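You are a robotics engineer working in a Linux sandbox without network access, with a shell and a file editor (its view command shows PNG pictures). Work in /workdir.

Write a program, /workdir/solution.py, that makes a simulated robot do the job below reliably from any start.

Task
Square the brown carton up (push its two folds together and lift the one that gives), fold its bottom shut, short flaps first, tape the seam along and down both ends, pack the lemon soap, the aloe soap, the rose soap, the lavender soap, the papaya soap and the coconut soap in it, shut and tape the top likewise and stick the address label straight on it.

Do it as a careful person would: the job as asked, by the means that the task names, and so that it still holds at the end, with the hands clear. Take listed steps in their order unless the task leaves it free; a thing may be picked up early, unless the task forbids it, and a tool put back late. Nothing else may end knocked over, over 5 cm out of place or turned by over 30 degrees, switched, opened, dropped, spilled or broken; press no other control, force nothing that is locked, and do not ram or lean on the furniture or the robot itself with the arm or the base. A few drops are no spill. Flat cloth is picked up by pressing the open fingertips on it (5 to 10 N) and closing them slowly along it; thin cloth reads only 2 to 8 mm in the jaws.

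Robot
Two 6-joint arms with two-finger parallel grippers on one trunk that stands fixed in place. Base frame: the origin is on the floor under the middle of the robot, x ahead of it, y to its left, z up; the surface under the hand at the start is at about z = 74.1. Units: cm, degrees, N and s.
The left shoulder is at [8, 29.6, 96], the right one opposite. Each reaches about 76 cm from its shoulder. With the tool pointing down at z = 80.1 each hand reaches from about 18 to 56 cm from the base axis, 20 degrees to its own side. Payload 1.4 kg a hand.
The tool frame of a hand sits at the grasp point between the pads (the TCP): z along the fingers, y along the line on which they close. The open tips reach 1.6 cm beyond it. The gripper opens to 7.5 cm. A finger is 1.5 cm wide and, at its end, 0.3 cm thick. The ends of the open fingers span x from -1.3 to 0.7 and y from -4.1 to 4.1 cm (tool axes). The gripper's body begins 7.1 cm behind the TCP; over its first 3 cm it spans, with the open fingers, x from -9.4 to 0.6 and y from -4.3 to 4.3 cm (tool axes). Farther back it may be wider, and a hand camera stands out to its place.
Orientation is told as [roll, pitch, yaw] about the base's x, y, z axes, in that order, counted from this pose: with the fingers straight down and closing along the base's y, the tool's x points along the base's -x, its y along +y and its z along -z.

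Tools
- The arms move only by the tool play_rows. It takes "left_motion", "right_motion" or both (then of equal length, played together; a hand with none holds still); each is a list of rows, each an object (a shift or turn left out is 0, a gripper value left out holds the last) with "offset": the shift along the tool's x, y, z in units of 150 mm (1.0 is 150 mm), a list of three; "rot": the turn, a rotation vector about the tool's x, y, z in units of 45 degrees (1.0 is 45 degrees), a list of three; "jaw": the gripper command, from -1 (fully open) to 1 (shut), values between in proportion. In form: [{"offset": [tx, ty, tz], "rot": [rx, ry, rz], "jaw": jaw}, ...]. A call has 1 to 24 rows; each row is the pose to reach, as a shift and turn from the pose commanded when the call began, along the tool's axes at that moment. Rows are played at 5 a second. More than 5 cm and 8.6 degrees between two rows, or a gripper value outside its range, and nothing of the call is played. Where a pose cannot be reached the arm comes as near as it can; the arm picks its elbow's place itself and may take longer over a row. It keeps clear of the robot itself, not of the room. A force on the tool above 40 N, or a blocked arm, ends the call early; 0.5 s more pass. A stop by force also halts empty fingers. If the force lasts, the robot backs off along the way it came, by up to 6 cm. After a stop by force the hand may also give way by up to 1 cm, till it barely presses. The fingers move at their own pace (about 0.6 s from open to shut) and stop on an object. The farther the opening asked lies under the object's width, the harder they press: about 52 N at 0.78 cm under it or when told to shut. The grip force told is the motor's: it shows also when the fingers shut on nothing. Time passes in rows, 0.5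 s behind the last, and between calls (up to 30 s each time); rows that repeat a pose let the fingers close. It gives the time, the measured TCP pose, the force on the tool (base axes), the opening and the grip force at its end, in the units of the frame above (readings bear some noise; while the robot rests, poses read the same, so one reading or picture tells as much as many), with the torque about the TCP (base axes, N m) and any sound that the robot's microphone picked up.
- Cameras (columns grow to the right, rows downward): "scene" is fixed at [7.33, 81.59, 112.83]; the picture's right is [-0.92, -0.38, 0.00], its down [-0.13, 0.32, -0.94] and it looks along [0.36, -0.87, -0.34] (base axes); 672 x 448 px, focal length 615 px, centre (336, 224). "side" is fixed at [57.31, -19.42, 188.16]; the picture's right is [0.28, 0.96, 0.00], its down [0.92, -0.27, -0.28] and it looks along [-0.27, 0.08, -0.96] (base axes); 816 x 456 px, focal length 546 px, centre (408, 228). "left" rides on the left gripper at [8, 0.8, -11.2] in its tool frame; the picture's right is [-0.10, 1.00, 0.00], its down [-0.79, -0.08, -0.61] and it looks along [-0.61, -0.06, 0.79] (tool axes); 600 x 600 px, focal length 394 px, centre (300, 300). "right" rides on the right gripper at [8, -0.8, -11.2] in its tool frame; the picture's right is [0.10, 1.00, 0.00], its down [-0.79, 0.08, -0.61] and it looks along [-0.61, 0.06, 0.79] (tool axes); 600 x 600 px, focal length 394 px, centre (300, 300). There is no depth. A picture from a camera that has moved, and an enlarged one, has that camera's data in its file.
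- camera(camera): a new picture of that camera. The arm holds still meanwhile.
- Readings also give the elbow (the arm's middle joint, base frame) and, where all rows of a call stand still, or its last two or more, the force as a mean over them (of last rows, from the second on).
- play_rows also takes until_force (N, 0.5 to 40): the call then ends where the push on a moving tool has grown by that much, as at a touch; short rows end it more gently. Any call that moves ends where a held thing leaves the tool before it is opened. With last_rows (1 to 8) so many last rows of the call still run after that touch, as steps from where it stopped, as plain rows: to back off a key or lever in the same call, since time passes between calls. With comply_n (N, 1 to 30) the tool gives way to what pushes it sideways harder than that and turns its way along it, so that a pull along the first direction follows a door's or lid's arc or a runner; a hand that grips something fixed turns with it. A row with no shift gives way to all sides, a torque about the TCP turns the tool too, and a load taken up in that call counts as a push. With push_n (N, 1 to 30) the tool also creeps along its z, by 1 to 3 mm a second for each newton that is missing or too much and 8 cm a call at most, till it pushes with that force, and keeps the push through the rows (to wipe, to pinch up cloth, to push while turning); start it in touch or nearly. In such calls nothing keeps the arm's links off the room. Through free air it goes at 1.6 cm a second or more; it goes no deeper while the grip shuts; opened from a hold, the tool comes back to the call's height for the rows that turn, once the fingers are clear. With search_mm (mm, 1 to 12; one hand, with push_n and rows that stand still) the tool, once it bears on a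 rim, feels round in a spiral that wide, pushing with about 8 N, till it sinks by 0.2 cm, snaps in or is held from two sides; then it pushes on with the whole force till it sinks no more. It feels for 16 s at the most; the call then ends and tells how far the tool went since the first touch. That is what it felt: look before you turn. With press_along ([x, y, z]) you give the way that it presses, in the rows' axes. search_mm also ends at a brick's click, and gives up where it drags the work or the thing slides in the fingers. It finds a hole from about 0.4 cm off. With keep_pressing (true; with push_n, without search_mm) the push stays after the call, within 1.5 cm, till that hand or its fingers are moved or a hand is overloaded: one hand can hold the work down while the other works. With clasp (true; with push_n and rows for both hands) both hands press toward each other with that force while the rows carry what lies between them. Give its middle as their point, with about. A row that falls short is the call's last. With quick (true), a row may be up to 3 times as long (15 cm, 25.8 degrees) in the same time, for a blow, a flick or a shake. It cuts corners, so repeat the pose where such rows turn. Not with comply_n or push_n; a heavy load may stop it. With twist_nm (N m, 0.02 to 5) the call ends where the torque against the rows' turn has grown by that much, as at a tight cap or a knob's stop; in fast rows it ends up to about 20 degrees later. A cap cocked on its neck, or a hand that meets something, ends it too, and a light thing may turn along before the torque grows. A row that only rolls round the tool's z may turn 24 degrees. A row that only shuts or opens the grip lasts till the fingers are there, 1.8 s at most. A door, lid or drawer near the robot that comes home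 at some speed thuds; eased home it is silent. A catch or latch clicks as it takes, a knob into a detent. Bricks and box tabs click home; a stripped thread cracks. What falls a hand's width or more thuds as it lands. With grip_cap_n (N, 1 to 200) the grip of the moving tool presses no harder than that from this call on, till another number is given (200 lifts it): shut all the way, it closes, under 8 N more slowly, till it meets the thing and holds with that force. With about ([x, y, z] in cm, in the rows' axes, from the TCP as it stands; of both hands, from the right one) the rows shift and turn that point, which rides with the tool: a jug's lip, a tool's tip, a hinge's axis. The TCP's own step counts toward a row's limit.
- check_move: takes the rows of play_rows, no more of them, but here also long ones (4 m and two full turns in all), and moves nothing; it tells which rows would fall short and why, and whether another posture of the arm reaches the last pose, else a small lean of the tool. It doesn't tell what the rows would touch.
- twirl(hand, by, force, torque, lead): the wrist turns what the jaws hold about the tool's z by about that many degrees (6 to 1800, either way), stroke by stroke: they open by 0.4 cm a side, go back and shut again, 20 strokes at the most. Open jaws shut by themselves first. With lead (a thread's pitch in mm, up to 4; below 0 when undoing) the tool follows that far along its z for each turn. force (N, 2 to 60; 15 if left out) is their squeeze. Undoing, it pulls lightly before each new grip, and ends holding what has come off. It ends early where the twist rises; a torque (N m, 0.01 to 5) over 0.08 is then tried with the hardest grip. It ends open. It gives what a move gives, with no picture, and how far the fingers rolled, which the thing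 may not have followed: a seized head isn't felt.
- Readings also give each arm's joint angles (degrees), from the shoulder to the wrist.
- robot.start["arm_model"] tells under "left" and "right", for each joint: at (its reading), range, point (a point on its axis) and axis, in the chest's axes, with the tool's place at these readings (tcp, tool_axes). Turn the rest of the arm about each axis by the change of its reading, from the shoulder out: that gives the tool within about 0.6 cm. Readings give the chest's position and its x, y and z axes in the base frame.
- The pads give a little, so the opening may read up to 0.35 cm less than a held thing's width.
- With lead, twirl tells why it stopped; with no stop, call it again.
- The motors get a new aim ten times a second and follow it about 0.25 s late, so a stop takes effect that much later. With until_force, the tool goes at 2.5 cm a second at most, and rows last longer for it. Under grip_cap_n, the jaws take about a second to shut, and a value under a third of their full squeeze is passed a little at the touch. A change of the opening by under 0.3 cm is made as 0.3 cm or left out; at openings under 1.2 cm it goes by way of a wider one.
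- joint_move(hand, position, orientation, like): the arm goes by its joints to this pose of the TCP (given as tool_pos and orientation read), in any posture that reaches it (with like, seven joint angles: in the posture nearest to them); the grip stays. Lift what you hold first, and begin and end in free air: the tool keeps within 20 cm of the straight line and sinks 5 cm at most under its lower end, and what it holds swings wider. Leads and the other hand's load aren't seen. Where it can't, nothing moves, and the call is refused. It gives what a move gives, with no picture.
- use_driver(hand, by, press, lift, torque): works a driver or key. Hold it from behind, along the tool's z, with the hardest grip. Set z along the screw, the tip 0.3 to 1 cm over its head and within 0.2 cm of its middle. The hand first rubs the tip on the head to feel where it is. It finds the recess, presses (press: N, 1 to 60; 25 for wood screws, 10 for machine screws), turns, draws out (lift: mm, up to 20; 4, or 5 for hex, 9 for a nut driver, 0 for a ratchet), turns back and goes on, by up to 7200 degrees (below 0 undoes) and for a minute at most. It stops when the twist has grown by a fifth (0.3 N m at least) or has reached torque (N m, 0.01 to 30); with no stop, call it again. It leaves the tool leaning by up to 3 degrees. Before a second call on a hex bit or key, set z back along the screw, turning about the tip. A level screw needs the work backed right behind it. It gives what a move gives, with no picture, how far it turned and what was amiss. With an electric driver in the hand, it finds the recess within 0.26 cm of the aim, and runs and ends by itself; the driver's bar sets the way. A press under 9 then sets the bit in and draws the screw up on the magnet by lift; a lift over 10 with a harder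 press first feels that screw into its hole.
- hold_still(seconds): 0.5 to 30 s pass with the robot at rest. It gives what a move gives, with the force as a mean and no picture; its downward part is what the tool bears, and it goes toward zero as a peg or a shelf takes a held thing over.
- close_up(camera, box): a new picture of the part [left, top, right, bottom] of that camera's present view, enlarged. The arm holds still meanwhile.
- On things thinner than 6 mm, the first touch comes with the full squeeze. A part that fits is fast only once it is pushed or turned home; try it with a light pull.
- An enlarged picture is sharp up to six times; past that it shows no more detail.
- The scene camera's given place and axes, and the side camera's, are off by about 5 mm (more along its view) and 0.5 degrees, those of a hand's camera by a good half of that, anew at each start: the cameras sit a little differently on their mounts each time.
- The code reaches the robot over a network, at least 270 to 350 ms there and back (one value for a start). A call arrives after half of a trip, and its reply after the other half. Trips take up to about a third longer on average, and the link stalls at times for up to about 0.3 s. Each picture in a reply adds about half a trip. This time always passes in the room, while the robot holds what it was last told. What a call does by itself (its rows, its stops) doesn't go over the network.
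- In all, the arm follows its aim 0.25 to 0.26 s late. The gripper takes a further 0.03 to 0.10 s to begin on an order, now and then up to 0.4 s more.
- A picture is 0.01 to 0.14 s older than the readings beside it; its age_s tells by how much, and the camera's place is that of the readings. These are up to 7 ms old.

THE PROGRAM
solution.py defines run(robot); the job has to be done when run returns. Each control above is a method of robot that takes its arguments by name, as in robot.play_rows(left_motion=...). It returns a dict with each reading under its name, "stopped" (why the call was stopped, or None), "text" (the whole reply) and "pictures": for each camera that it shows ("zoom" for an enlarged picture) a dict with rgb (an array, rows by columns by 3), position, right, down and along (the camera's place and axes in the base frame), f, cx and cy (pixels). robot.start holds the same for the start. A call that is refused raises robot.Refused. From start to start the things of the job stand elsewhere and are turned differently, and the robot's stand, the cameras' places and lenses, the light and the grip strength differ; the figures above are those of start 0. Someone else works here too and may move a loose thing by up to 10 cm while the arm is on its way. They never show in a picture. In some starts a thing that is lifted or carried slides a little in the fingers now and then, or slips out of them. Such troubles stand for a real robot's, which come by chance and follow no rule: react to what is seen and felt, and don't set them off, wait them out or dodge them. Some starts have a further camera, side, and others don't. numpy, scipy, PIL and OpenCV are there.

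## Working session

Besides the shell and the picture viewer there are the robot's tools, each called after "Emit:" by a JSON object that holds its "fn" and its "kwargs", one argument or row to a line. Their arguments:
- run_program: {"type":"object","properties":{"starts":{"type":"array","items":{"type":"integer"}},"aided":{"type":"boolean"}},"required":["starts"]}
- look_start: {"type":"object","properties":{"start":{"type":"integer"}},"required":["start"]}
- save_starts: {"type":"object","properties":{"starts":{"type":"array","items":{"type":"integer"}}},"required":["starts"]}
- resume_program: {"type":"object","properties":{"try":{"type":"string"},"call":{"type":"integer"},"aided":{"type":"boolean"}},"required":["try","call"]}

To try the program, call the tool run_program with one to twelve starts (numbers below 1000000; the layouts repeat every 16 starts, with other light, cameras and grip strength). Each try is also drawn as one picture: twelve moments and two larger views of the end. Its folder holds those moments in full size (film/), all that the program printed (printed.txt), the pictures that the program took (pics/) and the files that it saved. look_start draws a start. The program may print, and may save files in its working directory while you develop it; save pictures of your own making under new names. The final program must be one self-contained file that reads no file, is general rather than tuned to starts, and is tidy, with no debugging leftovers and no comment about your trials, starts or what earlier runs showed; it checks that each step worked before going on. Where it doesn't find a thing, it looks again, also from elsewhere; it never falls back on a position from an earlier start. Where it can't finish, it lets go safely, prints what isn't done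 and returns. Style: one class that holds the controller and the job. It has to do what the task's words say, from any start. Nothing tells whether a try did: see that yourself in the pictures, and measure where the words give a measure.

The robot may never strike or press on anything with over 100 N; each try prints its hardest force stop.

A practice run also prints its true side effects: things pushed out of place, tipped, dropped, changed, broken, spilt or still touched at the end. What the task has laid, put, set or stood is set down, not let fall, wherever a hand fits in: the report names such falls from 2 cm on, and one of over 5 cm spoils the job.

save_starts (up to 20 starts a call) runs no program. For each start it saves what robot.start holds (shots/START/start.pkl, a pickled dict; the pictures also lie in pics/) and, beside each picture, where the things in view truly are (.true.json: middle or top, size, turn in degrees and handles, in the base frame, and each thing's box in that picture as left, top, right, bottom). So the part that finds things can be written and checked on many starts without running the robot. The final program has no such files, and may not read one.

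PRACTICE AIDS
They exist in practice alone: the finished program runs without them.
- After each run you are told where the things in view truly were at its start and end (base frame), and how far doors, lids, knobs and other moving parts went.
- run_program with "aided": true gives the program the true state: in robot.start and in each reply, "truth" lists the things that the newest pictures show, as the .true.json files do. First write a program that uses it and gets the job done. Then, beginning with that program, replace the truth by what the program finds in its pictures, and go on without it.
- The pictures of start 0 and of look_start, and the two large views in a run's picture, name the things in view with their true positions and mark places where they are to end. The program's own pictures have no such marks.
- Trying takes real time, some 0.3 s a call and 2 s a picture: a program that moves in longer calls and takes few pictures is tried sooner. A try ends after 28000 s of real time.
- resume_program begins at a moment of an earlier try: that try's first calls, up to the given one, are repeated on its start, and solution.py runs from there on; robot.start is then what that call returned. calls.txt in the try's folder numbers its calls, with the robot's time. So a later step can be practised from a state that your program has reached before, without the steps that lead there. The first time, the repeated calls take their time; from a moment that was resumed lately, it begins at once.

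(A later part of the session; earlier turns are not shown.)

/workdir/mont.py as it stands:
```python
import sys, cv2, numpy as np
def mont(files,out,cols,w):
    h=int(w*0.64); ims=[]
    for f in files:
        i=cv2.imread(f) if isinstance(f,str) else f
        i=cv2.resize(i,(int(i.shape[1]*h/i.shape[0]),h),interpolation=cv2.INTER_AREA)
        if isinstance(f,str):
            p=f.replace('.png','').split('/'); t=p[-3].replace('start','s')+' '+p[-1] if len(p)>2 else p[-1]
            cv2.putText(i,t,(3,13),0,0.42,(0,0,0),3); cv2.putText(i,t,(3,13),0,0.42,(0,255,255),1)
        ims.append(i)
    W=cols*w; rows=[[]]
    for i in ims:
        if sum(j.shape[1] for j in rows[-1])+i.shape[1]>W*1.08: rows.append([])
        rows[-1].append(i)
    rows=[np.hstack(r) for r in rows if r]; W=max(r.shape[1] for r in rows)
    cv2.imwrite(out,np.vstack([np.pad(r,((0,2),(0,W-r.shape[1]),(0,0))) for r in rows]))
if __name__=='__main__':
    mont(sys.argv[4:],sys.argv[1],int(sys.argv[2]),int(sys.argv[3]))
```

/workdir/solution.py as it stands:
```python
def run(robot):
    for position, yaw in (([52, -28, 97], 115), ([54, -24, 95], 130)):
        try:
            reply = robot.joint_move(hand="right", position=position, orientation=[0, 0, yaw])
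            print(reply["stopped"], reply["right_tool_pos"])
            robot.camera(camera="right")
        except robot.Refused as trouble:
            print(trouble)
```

Emit:
{"fn": "resume_program", "kwargs": {
  "try": "097_start140",
  "call": 931
}}

```text
start 140: the program ran to its end; ended at 1975 s after 4 calls; force stops 0; side effects: none; picture: runs/098_start140/film.png
truly, at the start (base frame, cm): brown carton middle [36.4, 8.6, 75.2], turned -91.0 degrees; lemon soap middle [29.6, 29.0, 77.5], turned -9.0 degrees; brown carton inside top [31.9, 8.7, 83.4], turned -91.0 degrees; aloe soap middle [39.1, 27.4, 77.5], turned -9.0 degrees; rose soap middle [31.4, 39.8, 77.5], turned -9.0 degrees; lavender soap middle [40.8, 38.3, 77.5], turned -9.0 degrees; papaya soap middle [33.2, 50.7, 77.5], turned -9.0 degrees; coconut soap middle [42.6, 49.1, 77.5], turned -9.0 degrees; address label middle [39.2, -42.4, 83.7], turned -91.0 degrees; brown carton front bottom flap middle [27.3, 8.8, 75.2], turned to 0.0 degrees (shut 90.0, open 0.0); brown carton left bottom flap middle [27.7, 11.8, 75.9], turned to 0.0 degrees (shut 90.0, open 0.0); brown carton back bottom flap middle [26.9, -7.2, 76.2], turned to 0.0 degrees (shut 90.0, open 0.0); brown carton left wall middle [36.5, 11.6, 75.9], turned to 2.0 degrees (shut 90.0, open 0.0); brown carton back wall middle [36.0, -7.4, 76.2], turned to 178.0 degrees (shut 90.0, open 0.0); soap board middle [36.0, 38.4, 75.6], turned -9.0 degrees; brown carton front top flap middle [45.5, 8.4, 75.2], turned to 0.0 degrees (shut 90.0, open 0.0)
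truly, at the end (base frame, cm): brown carton middle [45.5, 0.8, 80.3], turned -46.0 degrees; lemon soap middle [46.0, -6.6, 77.2], turned 42.0 degrees; brown carton inside top [39.6, -4.9, 75.8], turned -46.0 degrees; aloe soap middle [41.5, -11.0, 77.2], turned 41.0 degrees; rose soap middle [40.0, -0.9, 77.2], turned -138.0 degrees; lavender soap middle [35.8, -5.2, 77.2], turned -138.0 degrees; papaya soap middle [43.7, -4.2, 80.1], turned -138.0 degrees; coconut soap middle [39.2, -8.7, 80.1], turned -139.0 degrees; address label middle [37.1, -7.9, 85.6], turned 44.0 degrees; brown carton right wall middle [47.4, -12.9, 80.3], turned to 89.9 degrees (shut 90.0, open 0.0); brown carton right top flap middle [44.6, -10.0, 85.0], turned to 89.9 degrees (shut 90.0, open 0.0); red tape gun middle [37.6, -28.5, 79.1], turned 0.0 degrees; brown carton back top flap middle [36.6, -7.8, 85.4], turned to 90.2 degrees (shut 90.0, open 0.0); soap board middle [36.0, 38.4, 75.6], turned -9.0 degrees; brown carton front top flap middle [42.5, -2.0, 85.4], turned to 90.2 degrees (shut 90.0, open 0.0); label feeder middle [41.8, -42.4, 79.9], turned -91.0 degrees
truly, parts that move: brown carton front bottom flap turns from 90 (shut) to 0 (open) degrees: 0 at the start, -0.4 to 90.4 on the way, 90 at the end; brown carton left bottom flap turns from 90 (shut) to 0 (open) degrees: 0 at the start, -0.6 to 156.3 on the way, 89.7 at the end; brown carton back bottom flap turns from 90 (shut) to 0 (open) degrees: 0 at the start, -18.9 to 90.5 on the way, 90 at the end; brown carton left wall turns from 90 (shut) to 0 (open) degrees: 2 at the start, 2 to 135 on the way, 89.9 at the end; brown carton back wall turns from 90 (shut) to 0 (open) degrees: 178 at the start, 45 to 178 on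 the way, 90.1 at the end; brown carton front top flap turns from 90 (shut) to 0 (open) degrees: 0 at the start, -1.5 to 90.3 on the way, 90.2 at the end; brown carton back top flap turns from 90 (shut) to 0 (open) degrees: 0 at the start, -1.4 to 90.3 on the way, 90.2 at the end; brown carton left top flap turns from 90 (shut) to 0 (open) degrees: 0 at the start, -0.9 to 140 on the way, 89.9 at the end
None [53.11, -27.93, 96.95]
None [55.5, -23.8, 95.54]
```

```bash
cd /workdir; ls runs/098_start140/pics; python3 mont.py tmp/m.png 2 500 $(ls runs/098_start140/pics/*_right.png | tail -2)
```

```text
997_right.json
997_right.png
999_right.json
999_right.png
```

View /workdir/tmp/m.png

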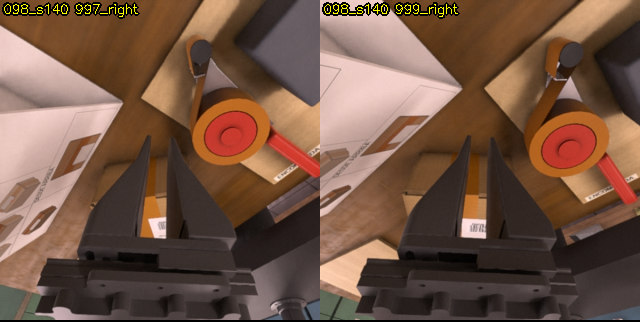

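```bash
cd /workdir && cat > dev/inspect_end.py <<'EOF'
def run(robot):
    robot.play_rows(right_motion=[{"jaw": -1}] * 4)
    for position, orientation in (([55, -25, 94], [0, 0, 130]), ([54, -22, 94], [0, -18, 130])):
        try:
            robot.joint_move(hand="right", position=position, orientation=orientation)
            robot.camera(camera="right")
        except robot.Refused as trouble:
            print(trouble)
EOF
cp dev/inspect_end.py solution.py
```

```text
(no output)
```

Emit:
{"fn": "resume_program", "kwargs": {
  "try": "097_start140",
  "call": 931
}}

```text
start 140: the program ran to its end; ended at 1974 s after 3 calls; force stops 0; side effects: none; picture: runs/099_start140/film.png
truly, at the start (base frame, cm): brown carton middle [36.4, 8.6, 75.2], turned -91.0 degrees; lemon soap middle [29.6, 29.0, 77.5], turned -9.0 degrees; brown carton inside top [31.9, 8.7, 83.4], turned -91.0 degrees; aloe soap middle [39.1, 27.4, 77.5], turned -9.0 degrees; rose soap middle [31.4, 39.8, 77.5], turned -9.0 degrees; lavender soap middle [40.8, 38.3, 77.5], turned -9.0 degrees; papaya soap middle [33.2, 50.7, 77.5], turned -9.0 degrees; coconut soap middle [42.6, 49.1, 77.5], turned -9.0 degrees; address label middle [39.2, -42.4, 83.7], turned -91.0 degrees; brown carton front bottom flap middle [27.3, 8.8, 75.2], turned to 0.0 degrees (shut 90.0, open 0.0); brown carton left bottom flap middle [27.7, 11.8, 75.9], turned to 0.0 degrees (shut 90.0, open 0.0); brown carton back bottom flap middle [26.9, -7.2, 76.2], turned to 0.0 degrees (shut 90.0, open 0.0); brown carton left wall middle [36.5, 11.6, 75.9], turned to 2.0 degrees (shut 90.0, open 0.0); brown carton back wall middle [36.0, -7.4, 76.2], turned to 178.0 degrees (shut 90.0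, open 0.0); soap board middle [36.0, 38.4, 75.6], turned -9.0 degrees; brown carton front top flap middle [45.5, 8.4, 75.2], turned to 0.0 degrees (shut 90.0, open 0.0)
truly, at the end (base frame, cm): brown carton middle [45.5, 0.8, 80.3], turned -46.0 degrees; address label middle [37.1, -7.9, 85.6], turned 44.0 degrees; red tape gun middle [37.6, -28.5, 79.1], turned 0.0 degrees; label feeder middle [41.8, -42.4, 79.9], turned -91.0 degrees; packing tool board middle [37.8, -35.9, 75.6], turned -91.0 degrees; soap board middle [36.0, 38.4, 75.6], turned -9.0 degrees; brown carton back top flap middle [36.6, -7.8, 85.4], turned to 90.2 degrees (shut 90.0, open 0.0); brown carton back wall middle [33.7, -10.6, 80.3], turned to 90.1 degrees (shut 90.0, open 0.0); brown carton right top flap middle [44.6, -10.0, 85.0], turned to 89.9 degrees (shut 90.0, open 0.0); brown carton right wall middle [47.4, -12.9, 80.3], turned to 89.9 degrees (shut 90.0, open 0.0); brown carton left wall middle [31.8, 3.1, 80.3], turned to 89.9 degrees (shut 90.0, open 0.0); brown carton back bottom flap middle [36.6, -7.8, 75.2], turned to 90.0 degrees (shut 90.0, open 0.0); brown carton front top flap middle [42.5, -2.0, 85.4], turned to 90.2 degrees (shut 90.0, open 0.0); brown carton left top flap middle [34.6, 0.2, 85.0], turned to 89.9 degrees (shut 90.0, open 0.0); brown carton front bottom flap middle [42.5, -2.0, 75.2], turned to 90.0 degrees (shut 90.0, open 0.0)
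truly, parts that move: brown carton front bottom flap turns from 90 (shut) to 0 (open) degrees: 0 at the start, 0 to 90 on the way, 90 at the end; brown carton left bottom flap turns from 90 (shut) to 0 (open) degrees: 0 at the start, 0 to 0 on the way, 0 at the end; brown carton back bottom flap turns from 90 (shut) to 0 (open) degrees: 0 at the start, 0 to 90 on the way, 90 at the end; brown carton left wall turns from 90 (shut) to 0 (open) degrees: 2 at the start, 2 to 89.9 on the way, 89.9 at the end; brown carton back wall turns from 90 (shut) to 0 (open) degrees: 178 at the start, 90.1 to 178 on the way, 90.1 at the end; brown carton front top flap turns from 90 (shut) to 0 (open) degrees: 0 at the start, 0 to 90.2 on the way, 90.2 at the end; brown carton back top flap turns from 90 (shut) to 0 (open) degrees: 90.2 at the start, 90.2 to 90.2 on the way, 90.2 at the end; brown carton right top flap turns from 90 (shut) to 0 (open) degrees: 89.9 at the start, 89.9 to 89.9 on the way, 89.9 at the end
it found no way there; nothing moved
it found no way there; nothing moved
```

```bash
cd /workdir && cp dev/solution_096.py solution.py; d=$(ls -d runs/* | tail -1); echo $d; python3 mont.py tmp/m.png 2 800 $(ls $d/pics/*_right.png | tail -2)
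```

```text
runs/099_start140ls: cannot access 'runs/099_start140/pics/*_right.png': No such file or directory
Traceback (most recent call last):
  File "/workdir/mont.py", line 18, in <module>
    mont(sys.argv[4:],sys.argv[1],int(sys.argv[2]),int(sys.argv[3]))
    ~~~~^^^^^^^^^^^^^^^^^^^^^^^^^^^^^^^^^^^^^^^^^^^^^^^^^^^^^^^^^^^^
  File "/workdir/mont.py", line 15, in mont
    rows=[np.hstack(r) for r in rows if r]; W=max(r.shape[1] for r in rows)
                                              ~~~^^^^^^^^^^^^^^^^^^^^^^^^^^
ValueError: max() iterable argument is empty
```

View /workdir/tmp/m.png

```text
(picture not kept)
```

```bash
cd /workdir && cat > dev/inspect_end.py <<'EOF'
def run(robot):
    robot.play_rows(right_motion=[{"jaw": -1}] * 4)
    for position, orientation in (([52, -28, 97], [0, 0, 115]), ([54, -24, 95], [0, 0, 130]),
                                  ([52, -20, 93], [0, -8, 130])):
        try:
            robot.joint_move(hand="right", position=position, orientation=orientation)
            robot.camera(camera="right")
        except robot.Refused as trouble:
            print(trouble)
EOF
cp dev/inspect_end.py solution.py
```

```text
(no output)
```

Emit:
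{"fn": "resume_program", "kwargs": {
  "try": "097_start140",
  "call": 931
}}

```text
start 140: the program ran to its end; ended at 1979 s after 7 calls; force stops 0; side effects: none; picture: runs/100_start140/film.png
truly, at the start (base frame, cm): brown carton middle [36.4, 8.6, 75.2], turned -91.0 degrees; lemon soap middle [29.6, 29.0, 77.5], turned -9.0 degrees; brown carton inside top [31.9, 8.7, 83.4], turned -91.0 degrees; aloe soap middle [39.1, 27.4, 77.5], turned -9.0 degrees; rose soap middle [31.4, 39.8, 77.5], turned -9.0 degrees; lavender soap middle [40.8, 38.3, 77.5], turned -9.0 degrees; papaya soap middle [33.2, 50.7, 77.5], turned -9.0 degrees; coconut soap middle [42.6, 49.1, 77.5], turned -9.0 degrees; address label middle [39.2, -42.4, 83.7], turned -91.0 degrees; brown carton front bottom flap middle [27.3, 8.8, 75.2], turned to 0.0 degrees (shut 90.0, open 0.0); brown carton left bottom flap middle [27.7, 11.8, 75.9], turned to 0.0 degrees (shut 90.0, open 0.0); brown carton back bottom flap middle [26.9, -7.2, 76.2], turned to 0.0 degrees (shut 90.0, open 0.0); brown carton left wall middle [36.5, 11.6, 75.9], turned to 2.0 degrees (shut 90.0, open 0.0); brown carton back wall middle [36.0, -7.4, 76.2], turned to 178.0 degrees (shut 90.0, open 0.0); soap board middle [36.0, 38.4, 75.6], turned -9.0 degrees; brown carton front top flap middle [45.5, 8.4, 75.2], turned to 0.0 degrees (shut 90.0, open 0.0)
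truly, at the end (base frame, cm): brown carton middle [45.5, 0.8, 80.3], turned -46.0 degrees; address label middle [37.1, -7.9, 85.6], turned 44.0 degrees; brown carton right top flap middle [44.6, -10.0, 85.0], turned to 89.9 degrees (shut 90.0, open 0.0); brown carton right wall middle [47.4, -12.9, 80.3], turned to 89.9 degrees (shut 90.0, open 0.0); red tape gun middle [37.6, -28.5, 79.1], turned 0.0 degrees; brown carton back top flap middle [36.6, -7.8, 85.4], turned to 90.2 degrees (shut 90.0, open 0.0); brown carton front top flap middle [42.5, -2.0, 85.4], turned to 90.2 degrees (shut 90.0, open 0.0); carton leaflet middle [66.2, -0.1, 88.3], turned -91.0 degrees; brown carton back wall middle [33.7, -10.6, 80.3], turned to 90.1 degrees (shut 90.0, open 0.0); soap board middle [36.0, 38.4, 75.6], turned -9.0 degrees; brown carton back bottom flap middle [36.6, -7.8, 75.2], turned to 90.0 degrees (shut 90.0, open 0.0); brown carton front bottom flap middle [42.5, -2.0, 75.2], turned to 90.0 degrees (shut 90.0, open 0.0); label feeder middle [41.8, -42.4, 79.9], turned -91.0 degrees; packing tool board middle [37.8, -35.9, 75.6], turned -91.0 degrees; brown carton left top flap middle [34.6, 0.2, 85.0], turned to 89.9 degrees (shut 90.0, open 0.0); brown carton left wall middle [31.8, 3.1, 80.3], turned to 89.9 degrees (shut 90.0, open 0.0)
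truly, parts that move: brown carton front bottom flap turns from 90 (shut) to 0 (open) degrees: 0 at the start, 0 to 90 on the way, 90 at the end; brown carton left bottom flap turns from 90 (shut) to 0 (open) degrees: 0 at the start, 0 to 0 on the way, 0 at the end; brown carton back bottom flap turns from 90 (shut) to 0 (open) degrees: 0 at the start, 0 to 90 on the way, 90 at the end; brown carton left wall turns from 90 (shut) to 0 (open) degrees: 2 at the start, 2 to 89.9 on the way, 89.9 at the end; brown carton back wall turns from 90 (shut) to 0 (open) degrees: 178 at the start, 90.1 to 178 on the way, 90.1 at the end; brown carton front top flap turns from 90 (shut) to 0 (open) degrees: 0 at the start, 0 to 90.2 on the way, 90.2 at the end; brown carton back top flap turns from 90 (shut) to 0 (open) degrees: 90.2 at the start, 90.2 to 90.2 on the way, 90.2 at the end; brown carton right top flap turns from 90 (shut) to 0 (open) degrees: 89.9 at the start, 89.9 to 89.9 on the way, 89.9 at the end
```

```bash
cd /workdir && cp dev/solution_096.py solution.py; d=$(ls -d runs/* | tail -1); echo $d; ls $d/pics; python3 mont.py tmp/m.png 3 700 $(ls $d/pics/*_right.png)
```

```text
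runs/100_start140
1001_right.json
1001_right.png
1003_right.json
1003_right.png
999_right.json
999_right.png
```

View /workdir/tmp/m.png

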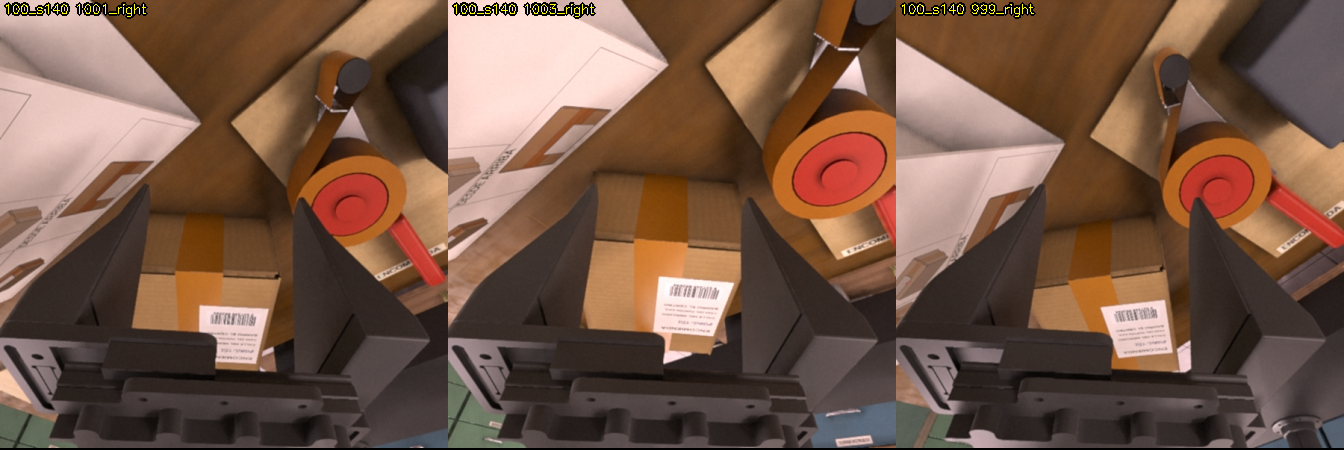

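```bash
cd /workdir && cp dev/inspect_end.py solution.py
```

```text
(no output)
```

Emit:
{"fn": "resume_program", "kwargs": {
  "try": "097_start138",
  "call": 959
}}

```text
start 138: the program ran to its end; ended at 2056 s after 7 calls; force stops 0; side effects: none; picture: runs/101_start138/film.png
truly, at the start (base frame, cm): brown carton middle [40.1, 2.7, 75.4], turned -107.0 degrees; lemon soap middle [30.9, 36.9, 77.8], turned -105.0 degrees; brown carton inside top [35.8, 4.0, 83.5], turned -107.0 degrees; aloe soap middle [28.6, 28.0, 77.8], turned -105.0 degrees; rose soap middle [40.9, 34.3, 77.8], turned -105.0 degrees; lavender soap middle [38.6, 25.4, 77.8], turned -105.0 degrees; papaya soap middle [51.0, 31.7, 77.8], turned -105.0 degrees; coconut soap middle [48.6, 22.8, 77.8], turned -105.0 degrees; address label middle [39.8, -53.0, 83.8], turned -95.0 degrees; brown carton back bottom flap middle [26.5, -9.8, 76.3], turned to 0.0 degrees (shut 90.0, open 0.0); brown carton right bottom flap middle [26.0, -12.8, 75.6], turned to -0.0 degrees (shut 90.0, open 0.0); soap board middle [39.2, 30.0, 75.7], turned -105.0 degrees; brown carton back wall middle [35.3, -12.6, 76.3], turned to 178.0 degrees (shut 90.0, open 0.0); brown carton front bottom flap middle [31.3, 5.4, 75.4], turned to 0.0 degrees (shut 90.0, open 0.0); brown carton left bottom flap middle [32.6, 8.2, 76.0], turned to 0.0 degrees (shut 90.0, open 0.0); brown carton left wall middle [41.0, 5.5, 76.0], turned to 2.0 degrees (shut 90.0, open 0.0)
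truly, at the end (base frame, cm): brown carton middle [48.0, -3.0, 80.4], turned -46.0 degrees; lemon soap middle [48.6, -11.0, 77.4], turned -141.0 degrees; aloe soap middle [44.3, -14.7, 77.4], turned -136.0 degrees; rose soap middle [42.9, -4.9, 77.4], turned -137.0 degrees; lavender soap middle [38.3, -8.7, 77.4], turned -136.0 degrees; papaya soap middle [46.8, -8.4, 80.5], turned -137.0 degrees; coconut soap middle [41.9, -12.4, 80.5], turned -139.0 degrees; address label middle [39.1, -10.8, 85.7], turned 43.0 degrees; brown carton right top flap middle [47.0, -13.8, 85.1], turned to 89.9 degrees (shut 90.0, open 0.0); brown carton right wall middle [49.8, -16.7, 80.4], turned to 89.8 degrees (shut 90.0, open 0.0); brown carton front top flap middle [45.0, -5.8, 85.5], turned to 90.2 degrees (shut 90.0, open 0.0); brown carton back top flap middle [39.1, -11.5, 85.5], turned to 90.2 degrees (shut 90.0, open 0.0); carton leaflet middle [69.0, -8.8, 88.5], turned -96.0 degrees; brown carton back wall middle [36.2, -14.3, 80.4], turned to 90.2 degrees (shut 90.0, open 0.0); brown carton front bottom flap middle [45.0, -5.8, 75.4], turned to 90.0 degrees (shut 90.0, open 0.0); brown carton back bottom flap middle [39.1, -11.5, 75.4], turned to 90.0 degrees (shut 90.0, open 0.0)
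truly, parts that move: brown carton back bottom flap turns from 90 (shut) to 0 (open) degrees: 0 at the start, -11.7 to 90.4 on the way, 90 at the end; brown carton right bottom flap turns from 90 (shut) to 0 (open) degrees: -0 at the start, -1.3 to 151.7 on the way, 89.7 at the end; brown carton back wall turns from 90 (shut) to 0 (open) degrees: 178 at the start, 45 to 178 on the way, 90.2 at the end; brown carton front bottom flap turns from 90 (shut) to 0 (open) degrees: 0 at the start, 0 to 90.5 on the way, 90 at the end; brown carton left bottom flap turns from 90 (shut) to 0 (open) degrees: 0 at the start, 0 to 154.6 on the way, 89.7 at the end; brown carton left wall turns from 90 (shut) to 0 (open) degrees: 2 at the start, 2 to 135 on the way, 89.8 at the end; brown carton left top flap turns from 90 (shut) to 0 (open) degrees: 0 at the start, -0.6 to 137.9 on the way, 89.9 at the end; brown carton back top flap turns from 90 (shut) to 0 (open) degrees: 0 at the start, -0.5 to 90.3 on the way, 90.2 at the end
```

Emit:
{"fn": "resume_program", "kwargs": {
  "try": "097_start135",
  "call": 960
}}

```text
start 135: the program ran to its end; ended at 1996 s after 7 calls; force stops 0; side effects: none; picture: runs/102_start135/film.png
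truly, at the start (base frame, cm): brown carton middle [42.4, -3.9, 74.3], turned -97.0 degrees; lemon soap middle [41.0, 38.6, 76.8], turned -97.0 degrees; brown carton inside top [38.0, -3.4, 82.5], turned -97.0 degrees; aloe soap middle [40.0, 30.1, 76.8], turned -97.0 degrees; rose soap middle [50.7, 37.5, 76.8], turned -97.0 degrees; lavender soap middle [49.6, 28.9, 76.8], turned -97.0 degrees; papaya soap middle [60.3, 36.3, 76.8], turned -97.0 degrees; coconut soap middle [59.3, 27.7, 76.8], turned -97.0 degrees; address label middle [49.3, -54.3, 82.7], turned -85.0 degrees; brown carton front bottom flap middle [33.3, -2.8, 74.3], turned to 0.0 degrees (shut 90.0, open 0.0); brown carton left bottom flap middle [34.1, 0.1, 75.0], turned to 0.0 degrees (shut 90.0, open 0.0); brown carton back bottom flap middle [31.3, -18.7, 75.3], turned to 0.0 degrees (shut 90.0, open 0.0); brown carton left wall middle [42.8, -0.9, 75.0], turned to 2.0 degrees (shut 90.0, open 0.0); brown carton back wall middle [40.4, -19.8, 75.3], turned to 178.0 degrees (shut 90.0, open 0.0); brown carton left top flap middle [51.4, -2.0, 75.0], turned to 0.0 degrees (shut 90.0, open 0.0); soap board middle [49.6, 33.2, 74.7], turned -97.0 degrees
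truly, at the end (base frame, cm): brown carton middle [47.9, -3.0, 79.4], turned -47.0 degrees; lemon soap middle [48.4, -10.6, 76.4], turned -143.0 degrees; brown carton inside top [41.9, -8.6, 74.9], turned -47.0 degrees; aloe soap middle [44.2, -14.9, 76.4], turned -140.0 degrees; rose soap middle [42.3, -5.2, 76.3], turned -138.0 degrees; lavender soap middle [38.7, -10.1, 76.3], turned -136.0 degrees; papaya soap middle [46.2, -7.6, 79.5], turned -137.0 degrees; coconut soap middle [42.1, -11.8, 79.6], turned -140.0 degrees; address label middle [38.9, -10.8, 84.6], turned 44.0 degrees; brown carton right top flap middle [46.7, -13.7, 84.0], turned to 89.9 degrees (shut 90.0, open 0.0); brown carton right wall middle [49.5, -16.7, 79.4], turned to 90.5 degrees (shut 90.0, open 0.0); brown carton back top flap middle [38.8, -11.3, 84.4], turned to 90.2 degrees (shut 90.0, open 0.0); brown carton front top flap middle [44.9, -5.8, 84.4], turned to 90.2 degrees (shut 90.0, open 0.0); brown carton back wall middle [35.8, -14.0, 79.4], turned to 89.5 degrees (shut 90.0, open 0.0); red tape gun middle [46.1, -40.7, 78.1], turned 4.0 degrees; brown carton left top flap middle [36.9, -3.3, 83.6], turned to 96.7 degrees (shut 90.0, open 0.0)
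truly, parts that move: brown carton front bottom flap turns from 90 (shut) to 0 (open) degrees: 0 at the start, 0 to 90.4 on the way, 90 at the end; brown carton left bottom flap turns from 90 (shut) to 0 (open) degrees: 0 at the start, -1.4 to 159.2 on the way, 89.7 at the end; brown carton back bottom flap turns from 90 (shut) to 0 (open) degrees: 0 at the start, -12.2 to 90.3 on the way, 90 at the end; brown carton left wall turns from 90 (shut) to 0 (open) degrees: 2 at the start, 2 to 135 on the way, 90.5 at the end; brown carton back wall turns from 90 (shut) to 0 (open) degrees: 178 at the start, 45 to 178 on the way, 89.5 at the end; brown carton left top flap turns from 90 (shut) to 0 (open) degrees: 0 at the start, -0.6 to 158.8 on the way, 96.7 at the end; brown carton front top flap turns from 90 (shut) to 0 (open) degrees: 0 at the start, 0 to 90.3 on the way, 90.2 at the end; brown carton back top flap turns from 90 (shut) to 0 (open) degrees: 0 at the start, -1.8 to 90.3 on the way, 90.2 at the end
```

Emit:
{"fn": "resume_program", "kwargs": {
  "try": "096_start132",
  "call": 940
}}

```text
start 132: the program ran to its end; ended at 1932 s after 7 calls; force stops 0; side effects: none; picture: runs/103_start132/film.png
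truly, at the start (base frame, cm): brown carton middle [26.9, 0.6, 75.4], turned -80.0 degrees; lemon soap middle [45.7, 28.5, 77.9], turned 75.0 degrees; brown carton inside top [22.5, -0.2, 83.6], turned -80.0 degrees; aloe soap middle [48.0, 37.5, 77.9], turned 75.0 degrees; rose soap middle [35.2, 31.2, 77.9], turned 75.0 degrees; lavender soap middle [37.6, 40.3, 77.9], turned 75.0 degrees; papaya soap middle [24.8, 34.0, 77.9], turned 75.0 degrees; coconut soap middle [27.2, 43.0, 77.9], turned 75.0 degrees; address label middle [41.1, -50.8, 83.8], turned -84.0 degrees; brown carton left wall middle [26.4, 3.5, 76.1], turned to 2.0 degrees (shut 90.0, open 0.0); brown carton left top flap middle [35.0, 5.0, 76.1], turned to 0.0 degrees (shut 90.0, open 0.0); brown carton front top flap middle [35.9, 2.1, 75.4], turned to 0.0 degrees (shut 90.0, open 0.0); brown carton left bottom flap middle [17.8, 2.1, 76.1], turned to 0.0 degrees (shut 90.0, open 0.0); brown carton front bottom flap middle [17.9, -1.0, 75.4], turned to 0.0 degrees (shut 90.0, open 0.0); brown carton back wall middle [29.6, -15.2, 76.3], turned to 178.0 degrees (shut 90.0, open 0.0); brown carton back top flap middle [38.6, -13.6, 76.3], turned to 0.0 degrees (shut 90.0, open 0.0)
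truly, at the end (base frame, cm): brown carton middle [46.1, -3.1, 80.4], turned -49.0 degrees; lemon soap middle [46.2, -11.0, 77.5], turned 40.0 degrees; aloe soap middle [41.8, -15.1, 77.5], turned 40.0 degrees; rose soap middle [40.3, -4.9, 77.4], turned 39.0 degrees; lavender soap middle [36.0, -8.6, 77.4], turned 41.0 degrees; papaya soap middle [44.2, -8.5, 80.6], turned 42.0 degrees; coconut soap middle [39.2, -12.4, 80.6], turned 38.0 degrees; address label middle [36.7, -10.8, 85.7], turned 41.0 degrees; brown carton right top flap middle [44.6, -13.9, 85.1], turned to 89.9 degrees (shut 90.0, open 0.0); brown carton right wall middle [47.3, -16.9, 80.4], turned to 89.7 degrees (shut 90.0, open 0.0); brown carton front top flap middle [43.0, -5.8, 85.5], turned to 90.2 degrees (shut 90.0, open 0.0); brown carton back top flap middle [36.8, -11.2, 85.5], turned to 90.2 degrees (shut 90.0, open 0.0); brown carton back wall middle [33.8, -13.9, 80.4], turned to 90.3 degrees (shut 90.0, open 0.0); carton leaflet middle [65.9, -2.9, 88.5], turned -97.0 degrees; red tape gun middle [37.5, -37.4, 79.2], turned 6.0 degrees; brown carton front bottom flap middle [43.0, -5.8, 75.4], turned to 90.0 degrees (shut 90.0, open 0.0)
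truly, parts that move: brown carton left wall turns from 90 (shut) to 0 (open) degrees: 2 at the start, 2 to 135 on the way, 89.7 at the end; brown carton left top flap turns from 90 (shut) to 0 (open) degrees: 0 at the start, -1.2 to 137.5 on the way, 89.9 at the end; brown carton front top flap turns from 90 (shut) to 0 (open) degrees: 0 at the start, -0.1 to 90.3 on the way, 90.2 at the end; brown carton left bottom flap turns from 90 (shut) to 0 (open) degrees: 0 at the start, -0.2 to 157.6 on the way, 89.7 at the end; brown carton front bottom flap turns from 90 (shut) to 0 (open) degrees: 0 at the start, -0.6 to 90.5 on the way, 90 at the end; brown carton back wall turns from 90 (shut) to 0 (open) degrees: 178 at the start, 45 to 178 on the way, 90.3 at the end; brown carton back top flap turns from 90 (shut) to 0 (open) degrees: 0 at the start, -1.8 to 90.3 on the way, 90.2 at the end; brown carton back bottom flap turns from 90 (shut) to 0 (open) degrees: 0 at the start, -17.7 to 90.4 on the way, 90 at the end
```

```bash
cd /workdir && cp dev/solution_096.py solution.py; f=""; for d in $(ls -d runs/* | tail -3); do echo $d; f="$f $(ls $d/pics/*_right.png)"; done; python3 mont.py tmp/m.png 3 600 $f
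```

```text
runs/101_start138
runs/102_start135
runs/103_start132
```

View /workdir/tmp/m.png

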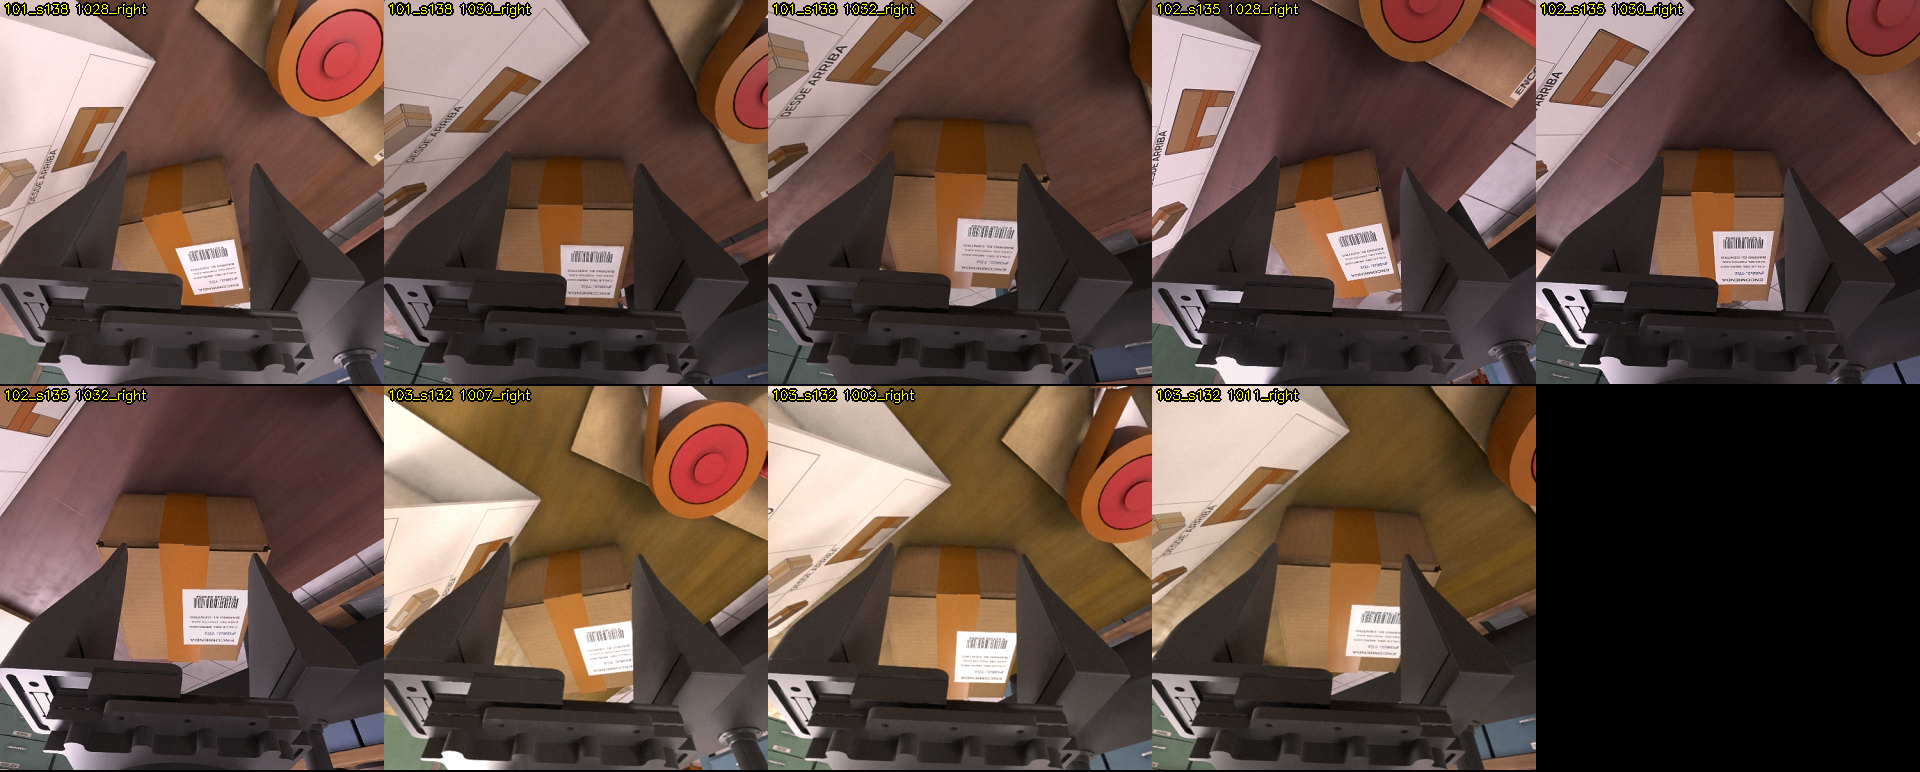

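```bash
cd /workdir && cmp solution.py runs/097_start141/solution.py && cmp solution.py runs/096_start126/solution.py && echo identical && python3 -m py_compile solution.py && sed -n 1,20p solution.py && grep -n "open(\|pickle\|truth\|imwrite\|imread\|np.load\|np.save\|import " solution.py; grep -c "^class " solution.py; grep -n "print(" solution.py
```

```text
identical
"""Squares a carton up, tapes its bottom, packs six soaps, tapes its top and labels it.

Units are cm, degrees and N. Poses are 4 x 4 matrices in the base frame. The geometry
functions also take stacks of values, so that many candidate motions are rated at once.
"""
import re
from collections import Counter
from functools import cached_property, partial
from itertools import combinations
from types import SimpleNamespace

import cv2
import numpy as np
from scipy.spatial.transform import Rotation

X, Y, Z = np.eye(3)
RANDOM = np.random.default_rng(0)


# Geometry
6:import re
7:from collections import Counter
8:from functools import cached_property, partial
9:from itertools import combinations
10:from types import SimpleNamespace
12:import cv2
13:import numpy as np
14:from scipy.spatial.transform import Rotation
1
1911:            print(f"pack: {trouble}")
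2005:            print("The label is on, but crooked.")
2097:            print(f"{step.__name__}: {trouble}")
2113:            print(f"Stopped: {trouble}. Not done: {', '.join(part for part, done in parts.items() if not done)}.")
2120:                print(f"The {hand} hand isn't back at rest: {trouble}.")
```

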